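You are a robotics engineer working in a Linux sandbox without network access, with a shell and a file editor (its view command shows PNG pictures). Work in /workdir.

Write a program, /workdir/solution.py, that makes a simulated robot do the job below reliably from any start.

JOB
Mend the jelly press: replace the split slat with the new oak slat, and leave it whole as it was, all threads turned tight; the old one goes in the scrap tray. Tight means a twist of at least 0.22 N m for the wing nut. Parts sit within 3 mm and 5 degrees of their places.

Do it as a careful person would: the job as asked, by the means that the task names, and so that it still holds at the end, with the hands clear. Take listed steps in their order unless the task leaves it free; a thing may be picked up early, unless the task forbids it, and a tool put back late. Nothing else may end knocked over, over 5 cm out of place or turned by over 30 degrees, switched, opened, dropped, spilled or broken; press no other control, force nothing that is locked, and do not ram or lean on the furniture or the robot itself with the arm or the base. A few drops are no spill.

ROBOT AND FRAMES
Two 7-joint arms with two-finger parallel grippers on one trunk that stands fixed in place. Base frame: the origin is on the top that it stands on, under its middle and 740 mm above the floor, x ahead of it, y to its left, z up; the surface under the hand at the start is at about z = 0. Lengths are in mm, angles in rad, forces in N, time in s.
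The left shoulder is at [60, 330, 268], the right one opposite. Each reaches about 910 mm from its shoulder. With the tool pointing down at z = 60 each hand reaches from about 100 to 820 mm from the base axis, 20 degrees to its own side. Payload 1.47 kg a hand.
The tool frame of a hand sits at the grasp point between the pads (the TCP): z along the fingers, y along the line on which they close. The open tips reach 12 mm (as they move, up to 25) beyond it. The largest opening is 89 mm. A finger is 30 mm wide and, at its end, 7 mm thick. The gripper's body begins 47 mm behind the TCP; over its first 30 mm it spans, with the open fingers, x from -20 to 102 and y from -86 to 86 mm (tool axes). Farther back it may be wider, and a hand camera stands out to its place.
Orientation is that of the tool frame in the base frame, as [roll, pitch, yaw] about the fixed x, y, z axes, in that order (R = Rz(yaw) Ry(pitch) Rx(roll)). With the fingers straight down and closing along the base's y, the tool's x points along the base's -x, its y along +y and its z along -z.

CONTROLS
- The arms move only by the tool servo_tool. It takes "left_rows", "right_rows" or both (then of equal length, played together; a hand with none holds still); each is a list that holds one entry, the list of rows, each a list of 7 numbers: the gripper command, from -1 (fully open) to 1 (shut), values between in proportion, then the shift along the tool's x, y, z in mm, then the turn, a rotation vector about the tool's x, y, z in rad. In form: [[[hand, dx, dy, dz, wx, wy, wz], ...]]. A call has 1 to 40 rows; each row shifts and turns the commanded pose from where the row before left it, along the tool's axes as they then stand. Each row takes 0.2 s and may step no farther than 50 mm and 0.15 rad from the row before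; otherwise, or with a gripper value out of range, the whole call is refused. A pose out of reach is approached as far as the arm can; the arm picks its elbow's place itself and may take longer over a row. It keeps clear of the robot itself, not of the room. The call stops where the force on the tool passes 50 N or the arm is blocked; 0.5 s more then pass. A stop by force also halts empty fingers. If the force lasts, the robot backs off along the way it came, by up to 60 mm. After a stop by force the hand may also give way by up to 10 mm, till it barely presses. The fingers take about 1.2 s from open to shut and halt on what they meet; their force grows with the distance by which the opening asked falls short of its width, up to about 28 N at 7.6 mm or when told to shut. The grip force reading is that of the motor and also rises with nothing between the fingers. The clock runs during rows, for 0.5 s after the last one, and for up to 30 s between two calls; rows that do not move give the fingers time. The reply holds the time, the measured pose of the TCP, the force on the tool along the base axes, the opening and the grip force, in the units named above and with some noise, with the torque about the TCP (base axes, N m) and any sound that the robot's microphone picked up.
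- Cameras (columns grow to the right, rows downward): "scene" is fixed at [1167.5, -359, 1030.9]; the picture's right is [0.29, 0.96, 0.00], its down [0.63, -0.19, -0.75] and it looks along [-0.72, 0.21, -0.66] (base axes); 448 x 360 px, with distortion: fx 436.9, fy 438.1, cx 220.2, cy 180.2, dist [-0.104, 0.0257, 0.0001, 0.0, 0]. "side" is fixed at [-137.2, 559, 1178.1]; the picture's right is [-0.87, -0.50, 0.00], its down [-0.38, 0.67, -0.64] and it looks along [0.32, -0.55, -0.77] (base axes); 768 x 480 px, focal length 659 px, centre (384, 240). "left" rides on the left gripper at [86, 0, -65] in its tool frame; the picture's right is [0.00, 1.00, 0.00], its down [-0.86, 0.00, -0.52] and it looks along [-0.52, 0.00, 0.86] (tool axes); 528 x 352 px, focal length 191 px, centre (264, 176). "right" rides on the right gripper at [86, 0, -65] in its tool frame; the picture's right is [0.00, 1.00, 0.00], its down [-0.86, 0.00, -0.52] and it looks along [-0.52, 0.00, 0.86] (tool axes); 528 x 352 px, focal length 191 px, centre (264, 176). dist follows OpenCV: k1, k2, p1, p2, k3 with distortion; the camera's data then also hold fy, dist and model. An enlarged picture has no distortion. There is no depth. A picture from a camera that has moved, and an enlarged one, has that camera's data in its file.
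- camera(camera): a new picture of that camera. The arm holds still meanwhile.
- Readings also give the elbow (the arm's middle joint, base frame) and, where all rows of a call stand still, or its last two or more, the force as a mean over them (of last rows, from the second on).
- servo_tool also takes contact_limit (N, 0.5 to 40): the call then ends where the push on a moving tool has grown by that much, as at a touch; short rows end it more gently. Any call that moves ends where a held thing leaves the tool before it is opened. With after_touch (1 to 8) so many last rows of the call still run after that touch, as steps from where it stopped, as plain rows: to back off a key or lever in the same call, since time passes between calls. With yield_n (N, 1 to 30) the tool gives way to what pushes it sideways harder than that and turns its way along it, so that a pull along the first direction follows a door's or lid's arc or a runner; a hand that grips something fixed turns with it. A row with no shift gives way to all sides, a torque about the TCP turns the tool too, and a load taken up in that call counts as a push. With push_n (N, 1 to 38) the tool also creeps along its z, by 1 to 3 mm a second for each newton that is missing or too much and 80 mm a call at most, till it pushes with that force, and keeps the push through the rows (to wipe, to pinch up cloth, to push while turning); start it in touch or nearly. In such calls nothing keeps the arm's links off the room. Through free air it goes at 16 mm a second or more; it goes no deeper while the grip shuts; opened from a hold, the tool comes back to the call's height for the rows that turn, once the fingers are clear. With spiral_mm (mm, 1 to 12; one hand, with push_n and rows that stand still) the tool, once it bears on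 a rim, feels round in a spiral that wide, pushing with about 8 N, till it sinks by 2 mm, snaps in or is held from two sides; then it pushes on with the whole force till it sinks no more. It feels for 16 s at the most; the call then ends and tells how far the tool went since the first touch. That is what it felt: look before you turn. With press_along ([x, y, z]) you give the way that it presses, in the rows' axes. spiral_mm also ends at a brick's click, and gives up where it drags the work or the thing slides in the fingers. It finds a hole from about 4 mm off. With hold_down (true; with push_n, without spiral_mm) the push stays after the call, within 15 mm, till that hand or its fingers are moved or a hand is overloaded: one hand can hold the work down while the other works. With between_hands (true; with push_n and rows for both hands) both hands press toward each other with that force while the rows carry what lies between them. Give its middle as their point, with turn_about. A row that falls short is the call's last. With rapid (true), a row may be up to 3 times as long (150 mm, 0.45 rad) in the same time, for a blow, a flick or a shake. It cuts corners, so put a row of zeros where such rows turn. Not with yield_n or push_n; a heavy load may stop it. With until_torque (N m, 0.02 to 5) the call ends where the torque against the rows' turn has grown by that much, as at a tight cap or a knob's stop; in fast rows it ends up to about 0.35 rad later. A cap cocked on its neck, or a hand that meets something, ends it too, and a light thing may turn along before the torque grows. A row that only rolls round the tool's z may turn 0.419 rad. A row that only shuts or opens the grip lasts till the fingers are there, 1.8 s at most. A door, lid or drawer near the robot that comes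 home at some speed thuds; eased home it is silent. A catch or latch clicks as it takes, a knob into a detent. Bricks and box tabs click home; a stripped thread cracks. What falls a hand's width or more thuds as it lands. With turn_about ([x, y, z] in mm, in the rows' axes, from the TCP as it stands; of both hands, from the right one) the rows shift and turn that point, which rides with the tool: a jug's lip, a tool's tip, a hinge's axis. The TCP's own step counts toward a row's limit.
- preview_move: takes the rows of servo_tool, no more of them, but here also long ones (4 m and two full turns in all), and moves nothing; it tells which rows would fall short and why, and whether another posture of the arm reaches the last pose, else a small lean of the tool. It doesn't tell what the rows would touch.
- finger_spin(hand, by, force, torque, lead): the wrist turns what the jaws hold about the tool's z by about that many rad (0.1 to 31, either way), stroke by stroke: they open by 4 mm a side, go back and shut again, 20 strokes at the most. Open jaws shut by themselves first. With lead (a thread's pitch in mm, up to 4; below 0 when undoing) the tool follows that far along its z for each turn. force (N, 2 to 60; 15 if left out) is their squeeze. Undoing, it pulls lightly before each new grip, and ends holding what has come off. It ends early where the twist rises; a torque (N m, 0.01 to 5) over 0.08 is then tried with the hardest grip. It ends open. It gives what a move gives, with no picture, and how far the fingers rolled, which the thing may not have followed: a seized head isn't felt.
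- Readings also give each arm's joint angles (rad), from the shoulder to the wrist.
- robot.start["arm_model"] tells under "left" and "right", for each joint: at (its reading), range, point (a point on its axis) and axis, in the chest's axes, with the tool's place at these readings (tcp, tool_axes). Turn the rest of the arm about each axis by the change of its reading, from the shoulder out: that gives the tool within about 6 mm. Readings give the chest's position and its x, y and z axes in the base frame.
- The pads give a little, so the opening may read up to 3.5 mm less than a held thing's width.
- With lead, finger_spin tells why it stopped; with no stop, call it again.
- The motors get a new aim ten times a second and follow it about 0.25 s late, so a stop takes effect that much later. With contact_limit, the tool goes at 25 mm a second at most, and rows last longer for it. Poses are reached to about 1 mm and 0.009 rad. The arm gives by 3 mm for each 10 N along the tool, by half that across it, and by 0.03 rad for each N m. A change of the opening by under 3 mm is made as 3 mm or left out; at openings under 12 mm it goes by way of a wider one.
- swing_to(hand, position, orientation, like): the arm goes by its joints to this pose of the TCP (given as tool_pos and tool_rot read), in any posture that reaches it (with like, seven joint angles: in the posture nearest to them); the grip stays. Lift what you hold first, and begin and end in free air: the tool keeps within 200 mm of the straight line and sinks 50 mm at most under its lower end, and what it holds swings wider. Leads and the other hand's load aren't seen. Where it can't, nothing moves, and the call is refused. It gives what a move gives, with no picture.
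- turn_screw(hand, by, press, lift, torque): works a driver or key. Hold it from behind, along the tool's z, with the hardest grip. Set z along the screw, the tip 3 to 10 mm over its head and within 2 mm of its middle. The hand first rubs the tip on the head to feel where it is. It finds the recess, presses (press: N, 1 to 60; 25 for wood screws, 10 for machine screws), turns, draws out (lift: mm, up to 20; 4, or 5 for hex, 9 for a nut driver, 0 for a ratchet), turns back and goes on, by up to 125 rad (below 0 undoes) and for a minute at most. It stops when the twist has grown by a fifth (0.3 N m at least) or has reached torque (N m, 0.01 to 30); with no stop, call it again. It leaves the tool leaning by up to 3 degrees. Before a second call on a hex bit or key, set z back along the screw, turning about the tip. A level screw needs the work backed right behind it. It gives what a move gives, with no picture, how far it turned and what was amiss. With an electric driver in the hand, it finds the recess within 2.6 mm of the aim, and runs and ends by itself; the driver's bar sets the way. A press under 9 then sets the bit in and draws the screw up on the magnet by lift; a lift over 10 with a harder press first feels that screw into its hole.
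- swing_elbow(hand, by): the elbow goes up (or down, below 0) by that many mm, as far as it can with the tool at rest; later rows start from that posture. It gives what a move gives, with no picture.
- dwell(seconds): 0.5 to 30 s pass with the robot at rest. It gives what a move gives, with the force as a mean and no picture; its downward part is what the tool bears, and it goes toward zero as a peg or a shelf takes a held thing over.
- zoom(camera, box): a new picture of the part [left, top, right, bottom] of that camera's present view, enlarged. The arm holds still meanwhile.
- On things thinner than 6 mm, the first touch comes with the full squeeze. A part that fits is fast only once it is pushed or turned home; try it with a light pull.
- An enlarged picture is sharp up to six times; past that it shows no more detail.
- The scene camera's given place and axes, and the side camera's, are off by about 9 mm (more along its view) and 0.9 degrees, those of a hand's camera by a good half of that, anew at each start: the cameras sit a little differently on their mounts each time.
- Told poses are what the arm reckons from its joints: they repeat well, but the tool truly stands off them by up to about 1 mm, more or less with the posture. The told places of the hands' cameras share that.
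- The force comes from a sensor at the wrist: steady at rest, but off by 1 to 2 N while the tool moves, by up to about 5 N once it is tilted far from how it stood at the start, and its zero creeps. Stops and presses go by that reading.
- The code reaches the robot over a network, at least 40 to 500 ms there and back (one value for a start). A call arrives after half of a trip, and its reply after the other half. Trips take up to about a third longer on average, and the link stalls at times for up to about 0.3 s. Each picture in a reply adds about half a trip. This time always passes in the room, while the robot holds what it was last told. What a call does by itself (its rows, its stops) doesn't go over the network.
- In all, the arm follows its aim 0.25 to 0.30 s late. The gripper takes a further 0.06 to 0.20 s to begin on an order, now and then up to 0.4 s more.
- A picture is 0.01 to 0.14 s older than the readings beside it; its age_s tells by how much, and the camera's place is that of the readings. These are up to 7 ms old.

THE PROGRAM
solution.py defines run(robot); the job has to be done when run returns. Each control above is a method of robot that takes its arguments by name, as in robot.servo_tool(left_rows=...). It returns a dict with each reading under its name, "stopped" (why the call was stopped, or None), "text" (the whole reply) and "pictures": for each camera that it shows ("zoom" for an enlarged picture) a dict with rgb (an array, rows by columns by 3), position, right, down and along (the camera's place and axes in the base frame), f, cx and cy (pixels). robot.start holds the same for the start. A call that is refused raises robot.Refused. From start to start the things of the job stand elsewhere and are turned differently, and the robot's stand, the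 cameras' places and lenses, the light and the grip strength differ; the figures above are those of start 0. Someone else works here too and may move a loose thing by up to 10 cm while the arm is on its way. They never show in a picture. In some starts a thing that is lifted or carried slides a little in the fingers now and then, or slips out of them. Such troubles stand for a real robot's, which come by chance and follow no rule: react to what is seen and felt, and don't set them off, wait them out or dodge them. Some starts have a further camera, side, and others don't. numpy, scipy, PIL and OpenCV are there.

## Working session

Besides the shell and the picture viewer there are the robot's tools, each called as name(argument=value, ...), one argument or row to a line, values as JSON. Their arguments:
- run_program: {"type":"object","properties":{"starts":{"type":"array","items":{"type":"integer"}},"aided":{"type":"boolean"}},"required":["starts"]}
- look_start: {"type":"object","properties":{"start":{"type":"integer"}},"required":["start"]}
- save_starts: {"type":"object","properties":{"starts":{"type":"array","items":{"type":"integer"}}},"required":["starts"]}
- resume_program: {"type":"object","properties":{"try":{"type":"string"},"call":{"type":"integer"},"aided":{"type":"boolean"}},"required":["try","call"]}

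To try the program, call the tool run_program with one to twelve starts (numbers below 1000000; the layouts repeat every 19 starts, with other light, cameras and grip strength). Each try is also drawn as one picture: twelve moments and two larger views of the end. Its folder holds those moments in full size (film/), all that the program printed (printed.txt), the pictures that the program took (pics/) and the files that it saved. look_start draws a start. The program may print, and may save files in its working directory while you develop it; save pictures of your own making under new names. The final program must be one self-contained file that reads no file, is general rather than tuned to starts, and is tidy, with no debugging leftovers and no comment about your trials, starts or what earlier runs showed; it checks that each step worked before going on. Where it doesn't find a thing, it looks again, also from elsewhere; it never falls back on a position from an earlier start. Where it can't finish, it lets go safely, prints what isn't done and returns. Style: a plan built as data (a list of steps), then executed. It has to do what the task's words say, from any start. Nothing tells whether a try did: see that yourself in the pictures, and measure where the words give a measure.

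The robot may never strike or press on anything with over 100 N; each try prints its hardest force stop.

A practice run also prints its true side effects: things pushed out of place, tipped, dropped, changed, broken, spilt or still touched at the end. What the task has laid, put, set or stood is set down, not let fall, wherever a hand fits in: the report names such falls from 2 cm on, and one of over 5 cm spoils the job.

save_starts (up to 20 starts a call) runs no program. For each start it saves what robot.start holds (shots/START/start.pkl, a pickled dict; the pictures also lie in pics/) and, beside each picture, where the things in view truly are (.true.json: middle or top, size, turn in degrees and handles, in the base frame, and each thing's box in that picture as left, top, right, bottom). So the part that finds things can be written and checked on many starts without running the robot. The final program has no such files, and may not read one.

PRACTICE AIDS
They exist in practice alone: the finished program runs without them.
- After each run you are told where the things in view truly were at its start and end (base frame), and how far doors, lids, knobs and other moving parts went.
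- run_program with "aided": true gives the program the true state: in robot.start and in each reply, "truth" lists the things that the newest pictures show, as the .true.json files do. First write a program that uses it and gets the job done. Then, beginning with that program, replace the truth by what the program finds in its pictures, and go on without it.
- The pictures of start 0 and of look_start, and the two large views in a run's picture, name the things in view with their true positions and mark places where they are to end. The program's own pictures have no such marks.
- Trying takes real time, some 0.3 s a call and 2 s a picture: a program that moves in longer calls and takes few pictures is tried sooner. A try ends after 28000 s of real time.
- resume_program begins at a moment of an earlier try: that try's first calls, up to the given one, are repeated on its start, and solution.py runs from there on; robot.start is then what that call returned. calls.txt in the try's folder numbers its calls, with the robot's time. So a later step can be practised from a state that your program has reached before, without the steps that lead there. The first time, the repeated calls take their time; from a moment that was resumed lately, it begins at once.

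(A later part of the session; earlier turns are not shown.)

View /workdir/pics/a.png

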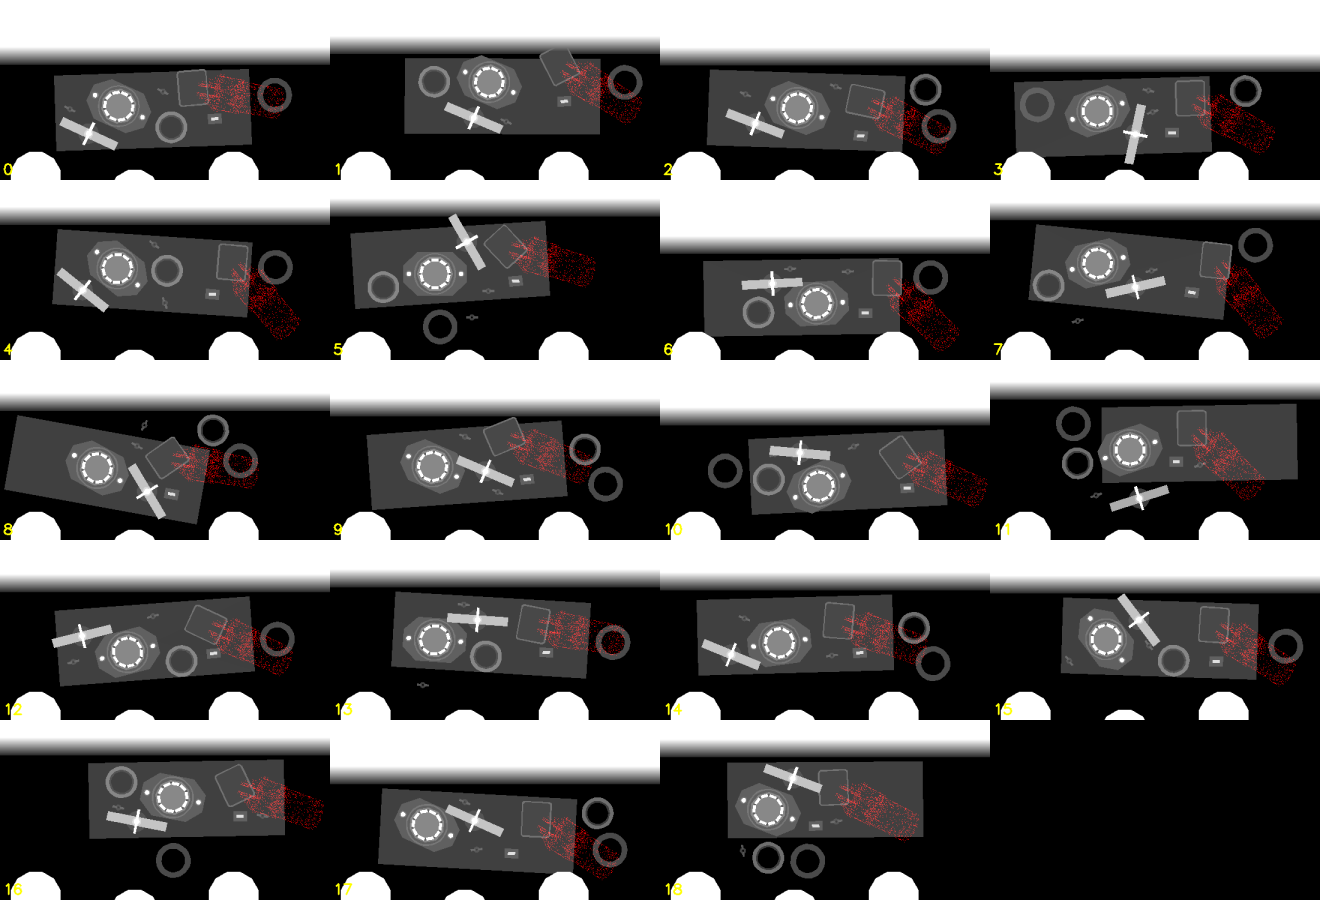

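run_program(
  starts=[36,37,21,25,7,2,31,32,33,27,22,24],
  aided=true,
)

```text
start 36: the program crashed; ended at 0 s after 0 calls; force stops 0; side effects: none; picture: runs/023_start36/film.png
truly, at the start (base frame, mm): jelly press base middle [299.0, 126.0, 109.0], turned -114.0 degrees; oak slat middle [203.0, -156.0, 52.0], turned -93.0 degrees; oak slat middle [254.0, 116.0, 68.0], turned -78.0 degrees; oak slat middle [269.0, 92.0, 68.0], turned -42.0 degrees; oak slat middle [323.0, 86.0, 68.0], turned 30.0 degrees; oak slat middle [341.0, 108.0, 68.0], turned 66.0 degrees; oak slat middle [344.0, 136.0, 68.0], turned 102.0 degrees; oak slat middle [330.0, 160.0, 68.0], turned 138.0 degrees; oak slat middle [304.0, 172.0, 68.0], turned 174.0 degrees; oak slat middle [276.0, 166.0, 68.0], turned -150.0 degrees; cage hoop middle [299.0, 126.0, 104.0], turned -114.0 degrees; filling collar middle [299.0, 126.0, 123.0], turned -114.0 degrees; press yoke middle [299.0, 126.0, 183.0], turned -114.0 degrees; wing nut middle [334.0, 206.0, 202.0], turned -114.0 degrees; wing nut middle [264.0, 46.0, 202.0], turned -114.0 degrees; split slat middle [257.0, 145.0, 68.0], turned -114.0 degrees
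truly, at the end (base frame, mm): jelly press base middle [299.0, 126.0, 109.0], turned -114.0 degrees; oak slat middle [203.0, -156.0, 52.0], turned -93.0 degrees; oak slat middle [254.0, 116.0, 68.0], turned -78.0 degrees; oak slat middle [269.0, 92.0, 68.0], turned -42.0 degrees; oak slat middle [323.0, 86.0, 68.0], turned 30.0 degrees; oak slat middle [341.0, 108.0, 68.0], turned 66.0 degrees; oak slat middle [344.0, 136.0, 68.0], turned 102.0 degrees; oak slat middle [330.0, 160.0, 68.0], turned 138.0 degrees; oak slat middle [304.0, 172.0, 68.0], turned 174.0 degrees; oak slat middle [276.0, 166.0, 68.0], turned -150.0 degrees; cage hoop middle [299.0, 126.0, 104.0], turned -114.0 degrees; filling collar middle [299.0, 126.0, 123.0], turned -114.0 degrees; press yoke middle [299.0, 126.0, 183.0], turned -114.0 degrees; wing nut middle [334.0, 206.0, 202.0], turned -114.0 degrees; wing nut middle [264.0, 46.0, 202.0], turned -114.0 degrees; split slat middle [257.0, 145.0, 68.0], turned -114.0 degrees
Traceback (most recent call last):
  File "solution.py", line 1663, in run
    try: _run(r)
         ~~~~^^^
  File "solution.py", line 1580, in run
    action(*arguments)
    ~~~~~~^^^^^^^^^^^^
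  File "solution.py", line 1646, in step
    LOG('=== STEP',i,name); _STEP[0]=i; _SEED[0]=int(abs(job.robot.start['right_tool_pos'][0])*1000+job.robot.start['pictures']['right']['rgb'].sum()%1000)
    ~~~^^^^^^^^^^^^^^^^^^^
  File "solution.py", line 1592, in LOG
    print('%4d'%_N[0],*a,file=_log); _log.flush()
    ~~~~~^^^^^^^^^^^^^^^^^^^^^^^^^^
TypeError: print() got an unexpected keyword argument 'file'

During handling of the above exception, another exception occurred:

Traceback (most recent call last):
  File "solution.py", line 1665, in run
    import traceback; LOG(traceback.format_exc()); raise
                      ~~~^^^^^^^^^^^^^^^^^^^^^^^^
  File "solution.py", line 1592, in LOG
    print('%4d'%_N[0],*a,file=_log); _log.flush()
    ~~~~~^^^^^^^^^^^^^^^^^^^^^^^^^^
TypeError: print() got an unexpected keyword argument 'file'

start 37: the program crashed; ended at 0 s after 0 calls; force stops 0; side effects: none; picture: runs/023_start37/film.png
truly, at the start (base frame, mm): jelly press base middle [350.0, 89.0, 109.0], turned -111.0 degrees; oak slat middle [296.0, -70.0, 52.0], turned -87.0 degrees; oak slat middle [306.0, 77.0, 68.0], turned -75.0 degrees; oak slat middle [347.0, 43.0, 68.0], turned -3.0 degrees; oak slat middle [375.0, 50.0, 68.0], turned 33.0 degrees; oak slat middle [393.0, 72.0, 68.0], turned 69.0 degrees; oak slat middle [395.0, 101.0, 68.0], turned 105.0 degrees; oak slat middle [353.0, 135.0, 68.0], turned 177.0 degrees; oak slat middle [325.0, 128.0, 68.0], turned -147.0 degrees; cage hoop middle [350.0, 89.0, 104.0], turned -111.0 degrees; filling collar middle [350.0, 89.0, 123.0], turned -111.0 degrees; press yoke middle [350.0, 89.0, 183.0], turned -111.0 degrees; wing nut middle [382.0, 170.0, 202.0], turned -111.0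 degrees; wing nut middle [318.0, 8.0, 202.0], turned -111.0 degrees; split slat middle [307.0, 106.0, 68.0], turned -111.0 degrees; scrap tray inside top [411.0, -127.0, 16.0], turned -87.0 degrees
truly, at the end (base frame, mm): jelly press base middle [350.0, 89.0, 109.0], turned -111.0 degrees; oak slat middle [296.0, -70.0, 52.0], turned -87.0 degrees; oak slat middle [306.0, 77.0, 68.0], turned -75.0 degrees; oak slat middle [347.0, 43.0, 68.0], turned -3.0 degrees; oak slat middle [375.0, 50.0, 68.0], turned 33.0 degrees; oak slat middle [393.0, 72.0, 68.0], turned 69.0 degrees; oak slat middle [395.0, 101.0, 68.0], turned 105.0 degrees; oak slat middle [353.0, 135.0, 68.0], turned 177.0 degrees; oak slat middle [325.0, 128.0, 68.0], turned -147.0 degrees; cage hoop middle [350.0, 89.0, 104.0], turned -111.0 degrees; filling collar middle [350.0, 89.0, 123.0], turned -111.0 degrees; press yoke middle [350.0, 89.0, 183.0], turned -111.0 degrees; wing nut middle [382.0, 170.0, 202.0], turned -111.0 degrees; wing nut middle [318.0, 8.0, 202.0], turned -111.0 degrees; split slat middle [307.0, 106.0, 68.0], turned -111.0 degrees; scrap tray inside top [411.0, -127.0, 16.0], turned -87.0 degrees
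Traceback (most recent call last):
  File "solution.py", line 1663, in run
    try: _run(r)
         ~~~~^^^
  File "solution.py", line 1580, in run
    action(*arguments)
    ~~~~~~^^^^^^^^^^^^
  File "solution.py", line 1646, in step
    LOG('=== STEP',i,name); _STEP[0]=i; _SEED[0]=int(abs(job.robot.start['right_tool_pos'][0])*1000+job.robot.start['pictures']['right']['rgb'].sum()%1000)
    ~~~^^^^^^^^^^^^^^^^^^^
  File "solution.py", line 1592, in LOG
    print('%4d'%_N[0],*a,file=_log); _log.flush()
    ~~~~~^^^^^^^^^^^^^^^^^^^^^^^^^^
TypeError: print() got an unexpected keyword argument 'file'

During handling of the above exception, another exception occurred:

Traceback (most recent call last):
  File "solution.py", line 1665, in run
    import traceback; LOG(traceback.format_exc()); raise
                      ~~~^^^^^^^^^^^^^^^^^^^^^^^^
  File "solution.py", line 1592, in LOG
    print('%4d'%_N[0],*a,file=_log); _log.flush()
    ~~~~~^^^^^^^^^^^^^^^^^^^^^^^^^^
TypeError: print() got an unexpected keyword argument 'file'

start 21: the program crashed; ended at 0 s after 0 calls; force stops 0; side effects: none; picture: runs/023_start21/film.png
truly, at the start (base frame, mm): jelly press base middle [289.0, -9.0, 109.0], turned -111.0 degrees; oak slat middle [196.0, -220.0, 52.0], turned -94.0 degrees; oak slat middle [245.0, -21.0, 68.0], turned -75.0 degrees; oak slat middle [260.0, -45.0, 68.0], turned -39.0 degrees; oak slat middle [286.0, -55.0, 68.0], turned -3.0 degrees; oak slat middle [314.0, -48.0, 68.0], turned 33.0 degrees; oak slat middle [332.0, -26.0, 68.0], turned 69.0 degrees; oak slat middle [334.0, 3.0, 68.0], turned 105.0 degrees; oak slat middle [292.0, 37.0, 68.0], turned 177.0 degrees; oak slat middle [264.0, 30.0, 68.0], turned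 -147.0 degrees; cage hoop middle [289.0, -9.0, 104.0], turned -111.0 degrees; filling collar middle [289.0, -9.0, 123.0], turned -111.0 degrees; press yoke middle [289.0, -9.0, 183.0], turned -111.0 degrees; wing nut middle [321.0, 72.0, 202.0], turned -111.0 degrees; wing nut middle [257.0, -90.0, 202.0], turned -111.0 degrees; split slat middle [246.0, 8.0, 68.0], turned -111.0 degrees
truly, at the end (base frame, mm): jelly press base middle [289.0, -9.0, 109.0], turned -111.0 degrees; oak slat middle [196.0, -220.0, 52.0], turned -94.0 degrees; oak slat middle [245.0, -21.0, 68.0], turned -75.0 degrees; oak slat middle [260.0, -45.0, 68.0], turned -39.0 degrees; oak slat middle [286.0, -55.0, 68.0], turned -3.0 degrees; oak slat middle [314.0, -48.0, 68.0], turned 33.0 degrees; oak slat middle [332.0, -26.0, 68.0], turned 69.0 degrees; oak slat middle [334.0, 3.0, 68.0], turned 105.0 degrees; oak slat middle [292.0, 37.0, 68.0], turned 177.0 degrees; oak slat middle [264.0, 30.0, 68.0], turned -147.0 degrees; cage hoop middle [289.0, -9.0, 104.0], turned -111.0 degrees; filling collar middle [289.0, -9.0, 123.0], turned -111.0 degrees; press yoke middle [289.0, -9.0, 183.0], turned -111.0 degrees; wing nut middle [321.0, 72.0, 202.0], turned -111.0 degrees; wing nut middle [257.0, -90.0, 202.0], turned -111.0 degrees; split slat middle [246.0, 8.0, 68.0], turned -111.0 degrees
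Traceback (most recent call last):
  File "solution.py", line 1663, in run
    try: _run(r)
         ~~~~^^^
  File "solution.py", line 1580, in run
    action(*arguments)
    ~~~~~~^^^^^^^^^^^^
  File "solution.py", line 1646, in step
    LOG('=== STEP',i,name); _STEP[0]=i; _SEED[0]=int(abs(job.robot.start['right_tool_pos'][0])*1000+job.robot.start['pictures']['right']['rgb'].sum()%1000)
    ~~~^^^^^^^^^^^^^^^^^^^
  File "solution.py", line 1592, in LOG
    print('%4d'%_N[0],*a,file=_log); _log.flush()
    ~~~~~^^^^^^^^^^^^^^^^^^^^^^^^^^
TypeError: print() got an unexpected keyword argument 'file'

During handling of the above exception, another exception occurred:

Traceback (most recent call last):
  File "solution.py", line 1665, in run
    import traceback; LOG(traceback.format_exc()); raise
                      ~~~^^^^^^^^^^^^^^^^^^^^^^^^
  File "solution.py", line 1592, in LOG
    print('%4d'%_N[0],*a,file=_log); _log.flush()
    ~~~~~^^^^^^^^^^^^^^^^^^^^^^^^^^
TypeError: print() got an unexpected keyword argument 'file'

start 25: the program crashed; ended at 0 s after 0 calls; force stops 0; side effects: none; picture: runs/023_start25/film.png
truly, at the start (base frame, mm): jelly press base middle [237.0, -73.0, 109.0], turned -87.0 degrees; oak slat middle [205.0, -235.0, 52.0], turned -90.0 degrees; oak slat middle [201.0, -101.0, 68.0], turned -51.0 degrees; oak slat middle [225.0, -117.0, 68.0], turned -15.0 degrees; oak slat middle [253.0, -116.0, 68.0], turned 21.0 degrees; oak slat middle [275.0, -98.0, 68.0], turned 57.0 degrees; oak slat middle [283.0, -70.0, 68.0], turned 93.0 degrees; oak slat middle [273.0, -44.0, 68.0], turned 129.0 degrees; oak slat middle [249.0, -28.0, 68.0], turned 165.0 degrees; oak slat middle [221.0, -30.0, 68.0],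 turned -159.0 degrees; oak slat middle [198.0, -47.0, 68.0], turned -123.0 degrees; cage hoop middle [237.0, -73.0, 104.0], turned -87.0 degrees; filling collar middle [237.0, -73.0, 123.0], turned -87.0 degrees; press yoke middle [237.0, -73.0, 183.0], turned -87.0 degrees; wing nut middle [233.0, 14.0, 202.0], turned -87.0 degrees; wing nut middle [241.0, -159.0, 202.0], turned -87.0 degrees
truly, at the end (base frame, mm): jelly press base middle [237.0, -73.0, 109.0], turned -87.0 degrees; oak slat middle [205.0, -235.0, 52.0], turned -90.0 degrees; oak slat middle [201.0, -101.0, 68.0], turned -51.0 degrees; oak slat middle [225.0, -117.0, 68.0], turned -15.0 degrees; oak slat middle [253.0, -116.0, 68.0], turned 21.0 degrees; oak slat middle [275.0, -98.0, 68.0], turned 57.0 degrees; oak slat middle [283.0, -70.0, 68.0], turned 93.0 degrees; oak slat middle [273.0, -44.0, 68.0], turned 129.0 degrees; oak slat middle [249.0, -28.0, 68.0], turned 165.0 degrees; oak slat middle [221.0, -30.0, 68.0], turned -159.0 degrees; oak slat middle [198.0, -47.0, 68.0], turned -123.0 degrees; cage hoop middle [237.0, -73.0, 104.0], turned -87.0 degrees; filling collar middle [237.0, -73.0, 123.0], turned -87.0 degrees; press yoke middle [237.0, -73.0, 183.0], turned -87.0 degrees; wing nut middle [233.0, 14.0, 202.0], turned -87.0 degrees; wing nut middle [241.0, -159.0, 202.0], turned -87.0 degrees
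Traceback (most recent call last):
  File "solution.py", line 1663, in run
    try: _run(r)
         ~~~~^^^
  File "solution.py", line 1580, in run
    action(*arguments)
    ~~~~~~^^^^^^^^^^^^
  File "solution.py", line 1646, in step
    LOG('=== STEP',i,name); _STEP[0]=i; _SEED[0]=int(abs(job.robot.start['right_tool_pos'][0])*1000+job.robot.start['pictures']['right']['rgb'].sum()%1000)
    ~~~^^^^^^^^^^^^^^^^^^^
  File "solution.py", line 1592, in LOG
    print('%4d'%_N[0],*a,file=_log); _log.flush()
    ~~~~~^^^^^^^^^^^^^^^^^^^^^^^^^^
TypeError: print() got an unexpected keyword argument 'file'

During handling of the above exception, another exception occurred:

Traceback (most recent call last):
  File "solution.py", line 1665, in run
    import traceback; LOG(traceback.format_exc()); raise
                      ~~~^^^^^^^^^^^^^^^^^^^^^^^^
  File "solution.py", line 1592, in LOG
    print('%4d'%_N[0],*a,file=_log); _log.flush()
    ~~~~~^^^^^^^^^^^^^^^^^^^^^^^^^^
TypeError: print() got an unexpected keyword argument 'file'

start 7: the program crashed; ended at 0 s after 0 calls; force stops 0; side effects: none; picture: runs/023_start7/film.png
truly, at the start (base frame, mm): jelly press base middle [371.0, 90.0, 109.0], turned -77.0 degrees; oak slat middle [274.0, -224.0, 52.0], turned -96.0 degrees; oak slat middle [341.0, 56.0, 68.0], turned -41.0 degrees; oak slat middle [367.0, 45.0, 68.0], turned -5.0 degrees; oak slat middle [395.0, 51.0, 68.0], turned 31.0 degrees; oak slat middle [414.0, 72.0, 68.0], turned 67.0 degrees; oak slat middle [416.0, 101.0, 68.0], turned 103.0 degrees; oak slat middle [402.0, 125.0, 68.0], turned 139.0 degrees; oak slat middle [375.0, 136.0, 68.0], turned 175.0 degrees; oak slat middle [348.0, 130.0, 68.0], turned -149.0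 degrees; oak slat middle [329.0, 108.0, 68.0], turned -113.0 degrees; cage hoop middle [371.0, 90.0, 104.0], turned -77.0 degrees; filling collar middle [371.0, 90.0, 123.0], turned -77.0 degrees; press yoke middle [371.0, 90.0, 183.0], turned -77.0 degrees; wing nut middle [352.0, 175.0, 202.0], turned -77.0 degrees; wing nut middle [391.0, 6.0, 202.0], turned -77.0 degrees
truly, at the end (base frame, mm): jelly press base middle [371.0, 90.0, 109.0], turned -77.0 degrees; oak slat middle [274.0, -224.0, 52.0], turned -96.0 degrees; oak slat middle [341.0, 56.0, 68.0], turned -41.0 degrees; oak slat middle [367.0, 45.0, 68.0], turned -5.0 degrees; oak slat middle [395.0, 51.0, 68.0], turned 31.0 degrees; oak slat middle [414.0, 72.0, 68.0], turned 67.0 degrees; oak slat middle [416.0, 101.0, 68.0], turned 103.0 degrees; oak slat middle [402.0, 125.0, 68.0], turned 139.0 degrees; oak slat middle [375.0, 136.0, 68.0], turned 175.0 degrees; oak slat middle [348.0, 130.0, 68.0], turned -149.0 degrees; oak slat middle [329.0, 108.0, 68.0], turned -113.0 degrees; cage hoop middle [371.0, 90.0, 104.0], turned -77.0 degrees; filling collar middle [371.0, 90.0, 123.0], turned -77.0 degrees; press yoke middle [371.0, 90.0, 183.0], turned -77.0 degrees; wing nut middle [352.0, 175.0, 202.0], turned -77.0 degrees; wing nut middle [391.0, 6.0, 202.0], turned -77.0 degrees
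Traceback (most recent call last):
  File "solution.py", line 1663, in run
    try: _run(r)
         ~~~~^^^
  File "solution.py", line 1580, in run
    action(*arguments)
    ~~~~~~^^^^^^^^^^^^
  File "solution.py", line 1646, in step
    LOG('=== STEP',i,name); _STEP[0]=i; _SEED[0]=int(abs(job.robot.start['right_tool_pos'][0])*1000+job.robot.start['pictures']['right']['rgb'].sum()%1000)
    ~~~^^^^^^^^^^^^^^^^^^^
  File "solution.py", line 1592, in LOG
    print('%4d'%_N[0],*a,file=_log); _log.flush()
    ~~~~~^^^^^^^^^^^^^^^^^^^^^^^^^^
TypeError: print() got an unexpected keyword argument 'file'

During handling of the above exception, another exception occurred:

Traceback (most recent call last):
  File "solution.py", line 1665, in run
    import traceback; LOG(traceback.format_exc()); raise
                      ~~~^^^^^^^^^^^^^^^^^^^^^^^^
  File "solution.py", line 1592, in LOG
    print('%4d'%_N[0],*a,file=_log); _log.flush()
    ~~~~~^^^^^^^^^^^^^^^^^^^^^^^^^^
TypeError: print() got an unexpected keyword argument 'file'

start 2: the program crashed; ended at 0 s after 0 calls; force stops 0; side effects: none; picture: runs/023_start2/film.png
truly, at the start (base frame, mm): jelly press base middle [289.0, -9.0, 109.0], turned -111.0 degrees; oak slat middle [196.0, -220.0, 52.0], turned -94.0 degrees; oak slat middle [245.0, -21.0, 68.0], turned -75.0 degrees; oak slat middle [286.0, -55.0, 68.0], turned -3.0 degrees; oak slat middle [314.0, -48.0, 68.0], turned 33.0 degrees; oak slat middle [332.0, -26.0, 68.0], turned 69.0 degrees; oak slat middle [334.0, 3.0, 68.0], turned 105.0 degrees; oak slat middle [318.0, 26.0, 68.0], turned 141.0 degrees; oak slat middle [292.0, 37.0, 68.0], turned 177.0 degrees; oak slat middle [264.0, 30.0, 68.0], turned -147.0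 degrees; cage hoop middle [289.0, -9.0, 104.0], turned -111.0 degrees; filling collar middle [289.0, -9.0, 123.0], turned -111.0 degrees; press yoke middle [289.0, -9.0, 183.0], turned -111.0 degrees; wing nut middle [321.0, 72.0, 202.0], turned -111.0 degrees; wing nut middle [257.0, -90.0, 202.0], turned -111.0 degrees; split slat middle [246.0, 8.0, 68.0], turned -111.0 degrees
truly, at the end (base frame, mm): jelly press base middle [289.0, -9.0, 109.0], turned -111.0 degrees; oak slat middle [196.0, -220.0, 52.0], turned -94.0 degrees; oak slat middle [245.0, -21.0, 68.0], turned -75.0 degrees; oak slat middle [286.0, -55.0, 68.0], turned -3.0 degrees; oak slat middle [314.0, -48.0, 68.0], turned 33.0 degrees; oak slat middle [332.0, -26.0, 68.0], turned 69.0 degrees; oak slat middle [334.0, 3.0, 68.0], turned 105.0 degrees; oak slat middle [318.0, 26.0, 68.0], turned 141.0 degrees; oak slat middle [292.0, 37.0, 68.0], turned 177.0 degrees; oak slat middle [264.0, 30.0, 68.0], turned -147.0 degrees; cage hoop middle [289.0, -9.0, 104.0], turned -111.0 degrees; filling collar middle [289.0, -9.0, 123.0], turned -111.0 degrees; press yoke middle [289.0, -9.0, 183.0], turned -111.0 degrees; wing nut middle [321.0, 72.0, 202.0], turned -111.0 degrees; wing nut middle [257.0, -90.0, 202.0], turned -111.0 degrees; split slat middle [246.0, 8.0, 68.0], turned -111.0 degrees
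Traceback (most recent call last):
  File "solution.py", line 1663, in run
    try: _run(r)
         ~~~~^^^
  File "solution.py", line 1580, in run
    action(*arguments)
    ~~~~~~^^^^^^^^^^^^
  File "solution.py", line 1646, in step
    LOG('=== STEP',i,name); _STEP[0]=i; _SEED[0]=int(abs(job.robot.start['right_tool_pos'][0])*1000+job.robot.start['pictures']['right']['rgb'].sum()%1000)
    ~~~^^^^^^^^^^^^^^^^^^^
  File "solution.py", line 1592, in LOG
    print('%4d'%_N[0],*a,file=_log); _log.flush()
    ~~~~~^^^^^^^^^^^^^^^^^^^^^^^^^^
TypeError: print() got an unexpected keyword argument 'file'

During handling of the above exception, another exception occurred:

Traceback (most recent call last):
  File "solution.py", line 1665, in run
    import traceback; LOG(traceback.format_exc()); raise
                      ~~~^^^^^^^^^^^^^^^^^^^^^^^^
  File "solution.py", line 1592, in LOG
    print('%4d'%_N[0],*a,file=_log); _log.flush()
    ~~~~~^^^^^^^^^^^^^^^^^^^^^^^^^^
TypeError: print() got an unexpected keyword argument 'file'

start 31: the program crashed; ended at 0 s after 0 calls; force stops 0; side effects: none; picture: runs/023_start31/film.png
truly, at the start (base frame, mm): jelly press base middle [275.0, 24.0, 109.0], turned -76.0 degrees; oak slat middle [271.0, -263.0, 52.0], turned -85.0 degrees; oak slat middle [246.0, -11.0, 68.0], turned -40.0 degrees; oak slat middle [272.0, -22.0, 68.0], turned -4.0 degrees; oak slat middle [300.0, -15.0, 68.0], turned 32.0 degrees; oak slat middle [318.0, 7.0, 68.0], turned 68.0 degrees; oak slat middle [320.0, 35.0, 68.0], turned 104.0 degrees; oak slat middle [305.0, 59.0, 68.0], turned 140.0 degrees; oak slat middle [278.0, 70.0, 68.0], turned 176.0 degrees; cage hoop middle [275.0, 24.0, 104.0], turned -76.0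 degrees; filling collar middle [275.0, 24.0, 123.0], turned -76.0 degrees; press yoke middle [275.0, 24.0, 183.0], turned -76.0 degrees; wing nut middle [254.0, 108.0, 202.0], turned -76.0 degrees; wing nut middle [296.0, -60.0, 202.0], turned -76.0 degrees; split slat middle [230.0, 13.0, 68.0], turned -76.0 degrees; scrap tray inside top [372.0, -231.0, 16.0], turned 154.0 degrees
truly, at the end (base frame, mm): jelly press base middle [275.0, 24.0, 109.0], turned -76.0 degrees; oak slat middle [271.0, -263.0, 52.0], turned -85.0 degrees; oak slat middle [246.0, -11.0, 68.0], turned -40.0 degrees; oak slat middle [272.0, -22.0, 68.0], turned -4.0 degrees; oak slat middle [300.0, -15.0, 68.0], turned 32.0 degrees; oak slat middle [318.0, 7.0, 68.0], turned 68.0 degrees; oak slat middle [320.0, 35.0, 68.0], turned 104.0 degrees; oak slat middle [305.0, 59.0, 68.0], turned 140.0 degrees; oak slat middle [278.0, 70.0, 68.0], turned 176.0 degrees; cage hoop middle [275.0, 24.0, 104.0], turned -76.0 degrees; filling collar middle [275.0, 24.0, 123.0], turned -76.0 degrees; press yoke middle [275.0, 24.0, 183.0], turned -76.0 degrees; wing nut middle [254.0, 108.0, 202.0], turned -76.0 degrees; wing nut middle [296.0, -60.0, 202.0], turned -76.0 degrees; split slat middle [230.0, 13.0, 68.0], turned -76.0 degrees; scrap tray inside top [372.0, -231.0, 16.0], turned 154.0 degrees
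Traceback (most recent call last):
  File "solution.py", line 1663, in run
    try: _run(r)
         ~~~~^^^
  File "solution.py", line 1580, in run
    action(*arguments)
    ~~~~~~^^^^^^^^^^^^
  File "solution.py", line 1646, in step
    LOG('=== STEP',i,name); _STEP[0]=i; _SEED[0]=int(abs(job.robot.start['right_tool_pos'][0])*1000+job.robot.start['pictures']['right']['rgb'].sum()%1000)
    ~~~^^^^^^^^^^^^^^^^^^^
  File "solution.py", line 1592, in LOG
    print('%4d'%_N[0],*a,file=_log); _log.flush()
    ~~~~~^^^^^^^^^^^^^^^^^^^^^^^^^^
TypeError: print() got an unexpected keyword argument 'file'

During handling of the above exception, another exception occurred:

Traceback (most recent call last):
  File "solution.py", line 1665, in run
    import traceback; LOG(traceback.format_exc()); raise
                      ~~~^^^^^^^^^^^^^^^^^^^^^^^^
  File "solution.py", line 1592, in LOG
    print('%4d'%_N[0],*a,file=_log); _log.flush()
    ~~~~~^^^^^^^^^^^^^^^^^^^^^^^^^^
TypeError: print() got an unexpected keyword argument 'file'

start 32: the program crashed; ended at 0 s after 0 calls; force stops 0; side effects: none; picture: runs/023_start32/film.png
truly, at the start (base frame, mm): jelly press base middle [316.0, 100.0, 109.0], turned -94.0 degrees; oak slat middle [274.0, -272.0, 52.0], turned -93.0 degrees; oak slat middle [299.0, 57.0, 68.0], turned -22.0 degrees; oak slat middle [351.0, 70.0, 68.0], turned 50.0 degrees; oak slat middle [362.0, 97.0, 68.0], turned 86.0 degrees; oak slat middle [355.0, 124.0, 68.0], turned 122.0 degrees; oak slat middle [333.0, 143.0, 68.0], turned 158.0 degrees; oak slat middle [305.0, 145.0, 68.0], turned -166.0 degrees; oak slat middle [281.0, 129.0, 68.0], turned -130.0 degrees; cage hoop middle [316.0, 100.0, 104.0], turned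 -94.0 degrees; filling collar middle [316.0, 100.0, 123.0], turned -94.0 degrees; press yoke middle [316.0, 100.0, 183.0], turned -94.0 degrees; wing nut middle [322.0, 187.0, 202.0], turned -94.0 degrees; wing nut middle [310.0, 13.0, 202.0], turned -94.0 degrees; split slat middle [270.0, 103.0, 68.0], turned -94.0 degrees; scrap tray inside top [367.0, -232.0, 16.0], turned 79.0 degrees
truly, at the end (base frame, mm): jelly press base middle [316.0, 100.0, 109.0], turned -94.0 degrees; oak slat middle [274.0, -272.0, 52.0], turned -93.0 degrees; oak slat middle [299.0, 57.0, 68.0], turned -22.0 degrees; oak slat middle [351.0, 70.0, 68.0], turned 50.0 degrees; oak slat middle [362.0, 97.0, 68.0], turned 86.0 degrees; oak slat middle [355.0, 124.0, 68.0], turned 122.0 degrees; oak slat middle [333.0, 143.0, 68.0], turned 158.0 degrees; oak slat middle [305.0, 145.0, 68.0], turned -166.0 degrees; oak slat middle [281.0, 129.0, 68.0], turned -130.0 degrees; cage hoop middle [316.0, 100.0, 104.0], turned -94.0 degrees; filling collar middle [316.0, 100.0, 123.0], turned -94.0 degrees; press yoke middle [316.0, 100.0, 183.0], turned -94.0 degrees; wing nut middle [322.0, 187.0, 202.0], turned -94.0 degrees; wing nut middle [310.0, 13.0, 202.0], turned -94.0 degrees; split slat middle [270.0, 103.0, 68.0], turned -94.0 degrees; scrap tray inside top [367.0, -232.0, 16.0], turned 79.0 degrees
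Traceback (most recent call last):
  File "solution.py", line 1663, in run
    try: _run(r)
         ~~~~^^^
  File "solution.py", line 1580, in run
    action(*arguments)
    ~~~~~~^^^^^^^^^^^^
  File "solution.py", line 1646, in step
    LOG('=== STEP',i,name); _STEP[0]=i; _SEED[0]=int(abs(job.robot.start['right_tool_pos'][0])*1000+job.robot.start['pictures']['right']['rgb'].sum()%1000)
    ~~~^^^^^^^^^^^^^^^^^^^
  File "solution.py", line 1592, in LOG
    print('%4d'%_N[0],*a,file=_log); _log.flush()
    ~~~~~^^^^^^^^^^^^^^^^^^^^^^^^^^
TypeError: print() got an unexpected keyword argument 'file'

During handling of the above exception, another exception occurred:

Traceback (most recent call last):
  File "solution.py", line 1665, in run
    import traceback; LOG(traceback.format_exc()); raise
                      ~~~^^^^^^^^^^^^^^^^^^^^^^^^
  File "solution.py", line 1592, in LOG
    print('%4d'%_N[0],*a,file=_log); _log.flush()
    ~~~~~^^^^^^^^^^^^^^^^^^^^^^^^^^
TypeError: print() got an unexpected keyword argument 'file'

start 33: the program crashed; ended at 0 s after 0 calls; force stops 0; side effects: none; picture: runs/023_start33/film.png
truly, at the start (base frame, mm): jelly press base middle [306.0, 51.0, 109.0], turned -82.0 degrees; oak slat middle [273.0, -217.0, 52.0], turned -88.0 degrees; oak slat middle [326.0, 9.0, 68.0], turned 26.0 degrees; oak slat middle [347.0, 29.0, 68.0], turned 62.0 degrees; oak slat middle [351.0, 57.0, 68.0], turned 98.0 degrees; oak slat middle [339.0, 83.0, 68.0], turned 134.0 degrees; oak slat middle [313.0, 96.0, 68.0], turned 170.0 degrees; oak slat middle [285.0, 92.0, 68.0], turned -154.0 degrees; oak slat middle [265.0, 72.0, 68.0], turned -118.0 degrees; cage hoop middle [306.0, 51.0, 104.0], turned -82.0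 degrees; filling collar middle [306.0, 51.0, 123.0], turned -82.0 degrees; press yoke middle [306.0, 51.0, 183.0], turned -82.0 degrees; wing nut middle [293.0, 137.0, 202.0], turned -82.0 degrees; wing nut middle [319.0, -36.0, 202.0], turned -82.0 degrees; split slat middle [260.0, 44.0, 68.0], turned -82.0 degrees; scrap tray inside top [379.0, -145.0, 16.0], turned 85.0 degrees
truly, at the end (base frame, mm): jelly press base middle [306.0, 51.0, 109.0], turned -82.0 degrees; oak slat middle [273.0, -217.0, 52.0], turned -88.0 degrees; oak slat middle [326.0, 9.0, 68.0], turned 26.0 degrees; oak slat middle [347.0, 29.0, 68.0], turned 62.0 degrees; oak slat middle [351.0, 57.0, 68.0], turned 98.0 degrees; oak slat middle [339.0, 83.0, 68.0], turned 134.0 degrees; oak slat middle [313.0, 96.0, 68.0], turned 170.0 degrees; oak slat middle [285.0, 92.0, 68.0], turned -154.0 degrees; oak slat middle [265.0, 72.0, 68.0], turned -118.0 degrees; cage hoop middle [306.0, 51.0, 104.0], turned -82.0 degrees; filling collar middle [306.0, 51.0, 123.0], turned -82.0 degrees; press yoke middle [306.0, 51.0, 183.0], turned -82.0 degrees; wing nut middle [293.0, 137.0, 202.0], turned -82.0 degrees; wing nut middle [319.0, -36.0, 202.0], turned -82.0 degrees; split slat middle [260.0, 44.0, 68.0], turned -82.0 degrees; scrap tray inside top [379.0, -145.0, 16.0], turned 85.0 degrees
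Traceback (most recent call last):
  File "solution.py", line 1663, in run
    try: _run(r)
         ~~~~^^^
  File "solution.py", line 1580, in run
    action(*arguments)
    ~~~~~~^^^^^^^^^^^^
  File "solution.py", line 1646, in step
    LOG('=== STEP',i,name); _STEP[0]=i; _SEED[0]=int(abs(job.robot.start['right_tool_pos'][0])*1000+job.robot.start['pictures']['right']['rgb'].sum()%1000)
    ~~~^^^^^^^^^^^^^^^^^^^
  File "solution.py", line 1592, in LOG
    print('%4d'%_N[0],*a,file=_log); _log.flush()
    ~~~~~^^^^^^^^^^^^^^^^^^^^^^^^^^
TypeError: print() got an unexpected keyword argument 'file'

During handling of the above exception, another exception occurred:

Traceback (most recent call last):
  File "solution.py", line 1665, in run
    import traceback; LOG(traceback.format_exc()); raise
                      ~~~^^^^^^^^^^^^^^^^^^^^^^^^
  File "solution.py", line 1592, in LOG
    print('%4d'%_N[0],*a,file=_log); _log.flush()
    ~~~~~^^^^^^^^^^^^^^^^^^^^^^^^^^
TypeError: print() got an unexpected keyword argument 'file'

start 27: the program crashed; ended at 0 s after 0 calls; force stops 0; side effects: none; picture: runs/023_start27/film.png
truly, at the start (base frame, mm): jelly press base middle [289.0, 125.0, 109.0], turned -119.0 degrees; oak slat middle [202.0, -123.0, 52.0], turned -99.0 degrees; oak slat middle [243.0, 119.0, 68.0], turned -83.0 degrees; oak slat middle [256.0, 94.0, 68.0], turned -47.0 degrees; oak slat middle [281.0, 80.0, 68.0], turned -11.0 degrees; oak slat middle [309.0, 84.0, 68.0], turned 25.0 degrees; oak slat middle [329.0, 103.0, 68.0], turned 61.0 degrees; oak slat middle [335.0, 131.0, 68.0], turned 97.0 degrees; cage hoop middle [289.0, 125.0, 104.0], turned -119.0 degrees; filling collar middle [289.0, 125.0, 123.0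], turned -119.0 degrees; press yoke middle [289.0, 125.0, 183.0], turned -119.0 degrees; wing nut middle [331.0, 202.0, 202.0], turned -119.0 degrees; wing nut middle [247.0, 49.0, 202.0], turned -119.0 degrees; scrap tray inside top [309.0, -110.0, 16.0], turned -145.0 degrees; scrap tray middle [309.0, -110.0, 25.0], turned -145.0 degrees; press board middle [292.0, 65.0, 14.0], turned -99.0 degrees
truly, at the end (base frame, mm): jelly press base middle [289.0, 125.0, 109.0], turned -119.0 degrees; oak slat middle [202.0, -123.0, 52.0], turned -99.0 degrees; oak slat middle [243.0, 119.0, 68.0], turned -83.0 degrees; oak slat middle [256.0, 94.0, 68.0], turned -47.0 degrees; oak slat middle [281.0, 80.0, 68.0], turned -11.0 degrees; oak slat middle [309.0, 84.0, 68.0], turned 25.0 degrees; oak slat middle [329.0, 103.0, 68.0], turned 61.0 degrees; oak slat middle [335.0, 131.0, 68.0], turned 97.0 degrees; cage hoop middle [289.0, 125.0, 104.0], turned -119.0 degrees; filling collar middle [289.0, 125.0, 123.0], turned -119.0 degrees; press yoke middle [289.0, 125.0, 183.0], turned -119.0 degrees; wing nut middle [331.0, 202.0, 202.0], turned -119.0 degrees; wing nut middle [247.0, 49.0, 202.0], turned -119.0 degrees; scrap tray inside top [309.0, -110.0, 16.0], turned -145.0 degrees; scrap tray middle [309.0, -110.0, 25.0], turned -145.0 degrees; press board middle [292.0, 65.0, 14.0], turned -99.0 degrees
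Traceback (most recent call last):
  File "solution.py", line 1663, in run
    try: _run(r)
         ~~~~^^^
  File "solution.py", line 1580, in run
    action(*arguments)
    ~~~~~~^^^^^^^^^^^^
  File "solution.py", line 1646, in step
    LOG('=== STEP',i,name); _STEP[0]=i; _SEED[0]=int(abs(job.robot.start['right_tool_pos'][0])*1000+job.robot.start['pictures']['right']['rgb'].sum()%1000)
    ~~~^^^^^^^^^^^^^^^^^^^
  File "solution.py", line 1592, in LOG
    print('%4d'%_N[0],*a,file=_log); _log.flush()
    ~~~~~^^^^^^^^^^^^^^^^^^^^^^^^^^
TypeError: print() got an unexpected keyword argument 'file'

During handling of the above exception, another exception occurred:

Traceback (most recent call last):
  File "solution.py", line 1665, in run
    import traceback; LOG(traceback.format_exc()); raise
                      ~~~^^^^^^^^^^^^^^^^^^^^^^^^
  File "solution.py", line 1592, in LOG
    print('%4d'%_N[0],*a,file=_log); _log.flush()
    ~~~~~^^^^^^^^^^^^^^^^^^^^^^^^^^
TypeError: print() got an unexpected keyword argument 'file'

start 22: the program crashed; ended at 0 s after 0 calls; force stops 0; side effects: none; picture: runs/023_start22/film.png
truly, at the start (base frame, mm): jelly press base middle [278.0, 91.0, 109.0], turned -72.0 degrees; oak slat middle [207.0, -158.0, 52.0], turned -90.0 degrees; oak slat middle [250.0, 54.0, 68.0], turned -36.0 degrees; oak slat middle [305.0, 54.0, 68.0], turned 36.0 degrees; oak slat middle [321.0, 77.0, 68.0], turned 72.0 degrees; oak slat middle [322.0, 105.0, 68.0], turned 108.0 degrees; oak slat middle [305.0, 128.0, 68.0], turned 144.0 degrees; oak slat middle [278.0, 137.0, 68.0], turned 180.0 degrees; oak slat middle [251.0, 129.0, 68.0], turned -144.0 degrees; oak slat middle [234.0, 106.0, 68.0], turned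 -108.0 degrees; cage hoop middle [278.0, 91.0, 104.0], turned -72.0 degrees; filling collar middle [278.0, 91.0, 123.0], turned -72.0 degrees; press yoke middle [278.0, 91.0, 183.0], turned -72.0 degrees; wing nut middle [252.0, 174.0, 202.0], turned -72.0 degrees; wing nut middle [304.0, 8.0, 202.0], turned -72.0 degrees; split slat middle [234.0, 77.0, 68.0], turned -72.0 degrees
truly, at the end (base frame, mm): jelly press base middle [278.0, 91.0, 109.0], turned -72.0 degrees; oak slat middle [207.0, -158.0, 52.0], turned -90.0 degrees; oak slat middle [250.0, 54.0, 68.0], turned -36.0 degrees; oak slat middle [305.0, 54.0, 68.0], turned 36.0 degrees; oak slat middle [321.0, 77.0, 68.0], turned 72.0 degrees; oak slat middle [322.0, 105.0, 68.0], turned 108.0 degrees; oak slat middle [305.0, 128.0, 68.0], turned 144.0 degrees; oak slat middle [278.0, 137.0, 68.0], turned 180.0 degrees; oak slat middle [251.0, 129.0, 68.0], turned -144.0 degrees; oak slat middle [234.0, 106.0, 68.0], turned -108.0 degrees; cage hoop middle [278.0, 91.0, 104.0], turned -72.0 degrees; filling collar middle [278.0, 91.0, 123.0], turned -72.0 degrees; press yoke middle [278.0, 91.0, 183.0], turned -72.0 degrees; wing nut middle [252.0, 174.0, 202.0], turned -72.0 degrees; wing nut middle [304.0, 8.0, 202.0], turned -72.0 degrees; split slat middle [234.0, 77.0, 68.0], turned -72.0 degrees
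Traceback (most recent call last):
  File "solution.py", line 1663, in run
    try: _run(r)
         ~~~~^^^
  File "solution.py", line 1580, in run
    action(*arguments)
    ~~~~~~^^^^^^^^^^^^
  File "solution.py", line 1646, in step
    LOG('=== STEP',i,name); _STEP[0]=i; _SEED[0]=int(abs(job.robot.start['right_tool_pos'][0])*1000+job.robot.start['pictures']['right']['rgb'].sum()%1000)
    ~~~^^^^^^^^^^^^^^^^^^^
  File "solution.py", line 1592, in LOG
    print('%4d'%_N[0],*a,file=_log); _log.flush()
    ~~~~~^^^^^^^^^^^^^^^^^^^^^^^^^^
TypeError: print() got an unexpected keyword argument 'file'

During handling of the above exception, another exception occurred:

Traceback (most recent call last):
  File "solution.py", line 1665, in run
    import traceback; LOG(traceback.format_exc()); raise
                      ~~~^^^^^^^^^^^^^^^^^^^^^^^^
  File "solution.py", line 1592, in LOG
    print('%4d'%_N[0],*a,file=_log); _log.flush()
    ~~~~~^^^^^^^^^^^^^^^^^^^^^^^^^^
TypeError: print() got an unexpected keyword argument 'file'

start 24: the program crashed; ended at 0 s after 0 calls; force stops 0; side effects: none; picture: runs/023_start24/film.png
truly, at the start (base frame, mm): jelly press base middle [336.0, 99.0, 109.0], turned -90.0 degrees; oak slat middle [312.0, -170.0, 52.0], turned -86.0 degrees; oak slat middle [299.0, 72.0, 68.0], turned -54.0 degrees; oak slat middle [322.0, 56.0, 68.0], turned -18.0 degrees; oak slat middle [350.0, 56.0, 68.0], turned 18.0 degrees; oak slat middle [373.0, 73.0, 68.0], turned 54.0 degrees; oak slat middle [382.0, 100.0, 68.0], turned 90.0 degrees; oak slat middle [373.0, 127.0, 68.0], turned 126.0 degrees; oak slat middle [350.0, 143.0, 68.0], turned 162.0 degrees; oak slat middle [321.0, 143.0, 68.0], turned -162.0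 degrees; cage hoop middle [336.0, 99.0, 104.0], turned -90.0 degrees; filling collar middle [336.0, 99.0, 123.0], turned -90.0 degrees; press yoke middle [336.0, 99.0, 183.0], turned -90.0 degrees; wing nut middle [335.0, 186.0, 202.0], turned -90.0 degrees; wing nut middle [336.0, 12.0, 202.0], turned -90.0 degrees; split slat middle [290.0, 99.0, 68.0], turned -90.0 degrees
truly, at the end (base frame, mm): jelly press base middle [336.0, 99.0, 109.0], turned -90.0 degrees; oak slat middle [312.0, -170.0, 52.0], turned -86.0 degrees; oak slat middle [299.0, 72.0, 68.0], turned -54.0 degrees; oak slat middle [322.0, 56.0, 68.0], turned -18.0 degrees; oak slat middle [350.0, 56.0, 68.0], turned 18.0 degrees; oak slat middle [373.0, 73.0, 68.0], turned 54.0 degrees; oak slat middle [382.0, 100.0, 68.0], turned 90.0 degrees; oak slat middle [373.0, 127.0, 68.0], turned 126.0 degrees; oak slat middle [350.0, 143.0, 68.0], turned 162.0 degrees; oak slat middle [321.0, 143.0, 68.0], turned -162.0 degrees; cage hoop middle [336.0, 99.0, 104.0], turned -90.0 degrees; filling collar middle [336.0, 99.0, 123.0], turned -90.0 degrees; press yoke middle [336.0, 99.0, 183.0], turned -90.0 degrees; wing nut middle [335.0, 186.0, 202.0], turned -90.0 degrees; wing nut middle [336.0, 12.0, 202.0], turned -90.0 degrees; split slat middle [290.0, 99.0, 68.0], turned -90.0 degrees
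Traceback (most recent call last):
  File "solution.py", line 1663, in run
    try: _run(r)
         ~~~~^^^
  File "solution.py", line 1580, in run
    action(*arguments)
    ~~~~~~^^^^^^^^^^^^
  File "solution.py", line 1646, in step
    LOG('=== STEP',i,name); _STEP[0]=i; _SEED[0]=int(abs(job.robot.start['right_tool_pos'][0])*1000+job.robot.start['pictures']['right']['rgb'].sum()%1000)
    ~~~^^^^^^^^^^^^^^^^^^^
  File "solution.py", line 1592, in LOG
    print('%4d'%_N[0],*a,file=_log); _log.flush()
    ~~~~~^^^^^^^^^^^^^^^^^^^^^^^^^^
TypeError: print() got an unexpected keyword argument 'file'

During handling of the above exception, another exception occurred:

Traceback (most recent call last):
  File "solution.py", line 1665, in run
    import traceback; LOG(traceback.format_exc()); raise
                      ~~~^^^^^^^^^^^^^^^^^^^^^^^^
  File "solution.py", line 1592, in LOG
    print('%4d'%_N[0],*a,file=_log); _log.flush()
    ~~~~~^^^^^^^^^^^^^^^^^^^^^^^^^^
TypeError: print() got an unexpected keyword argument 'file'
```

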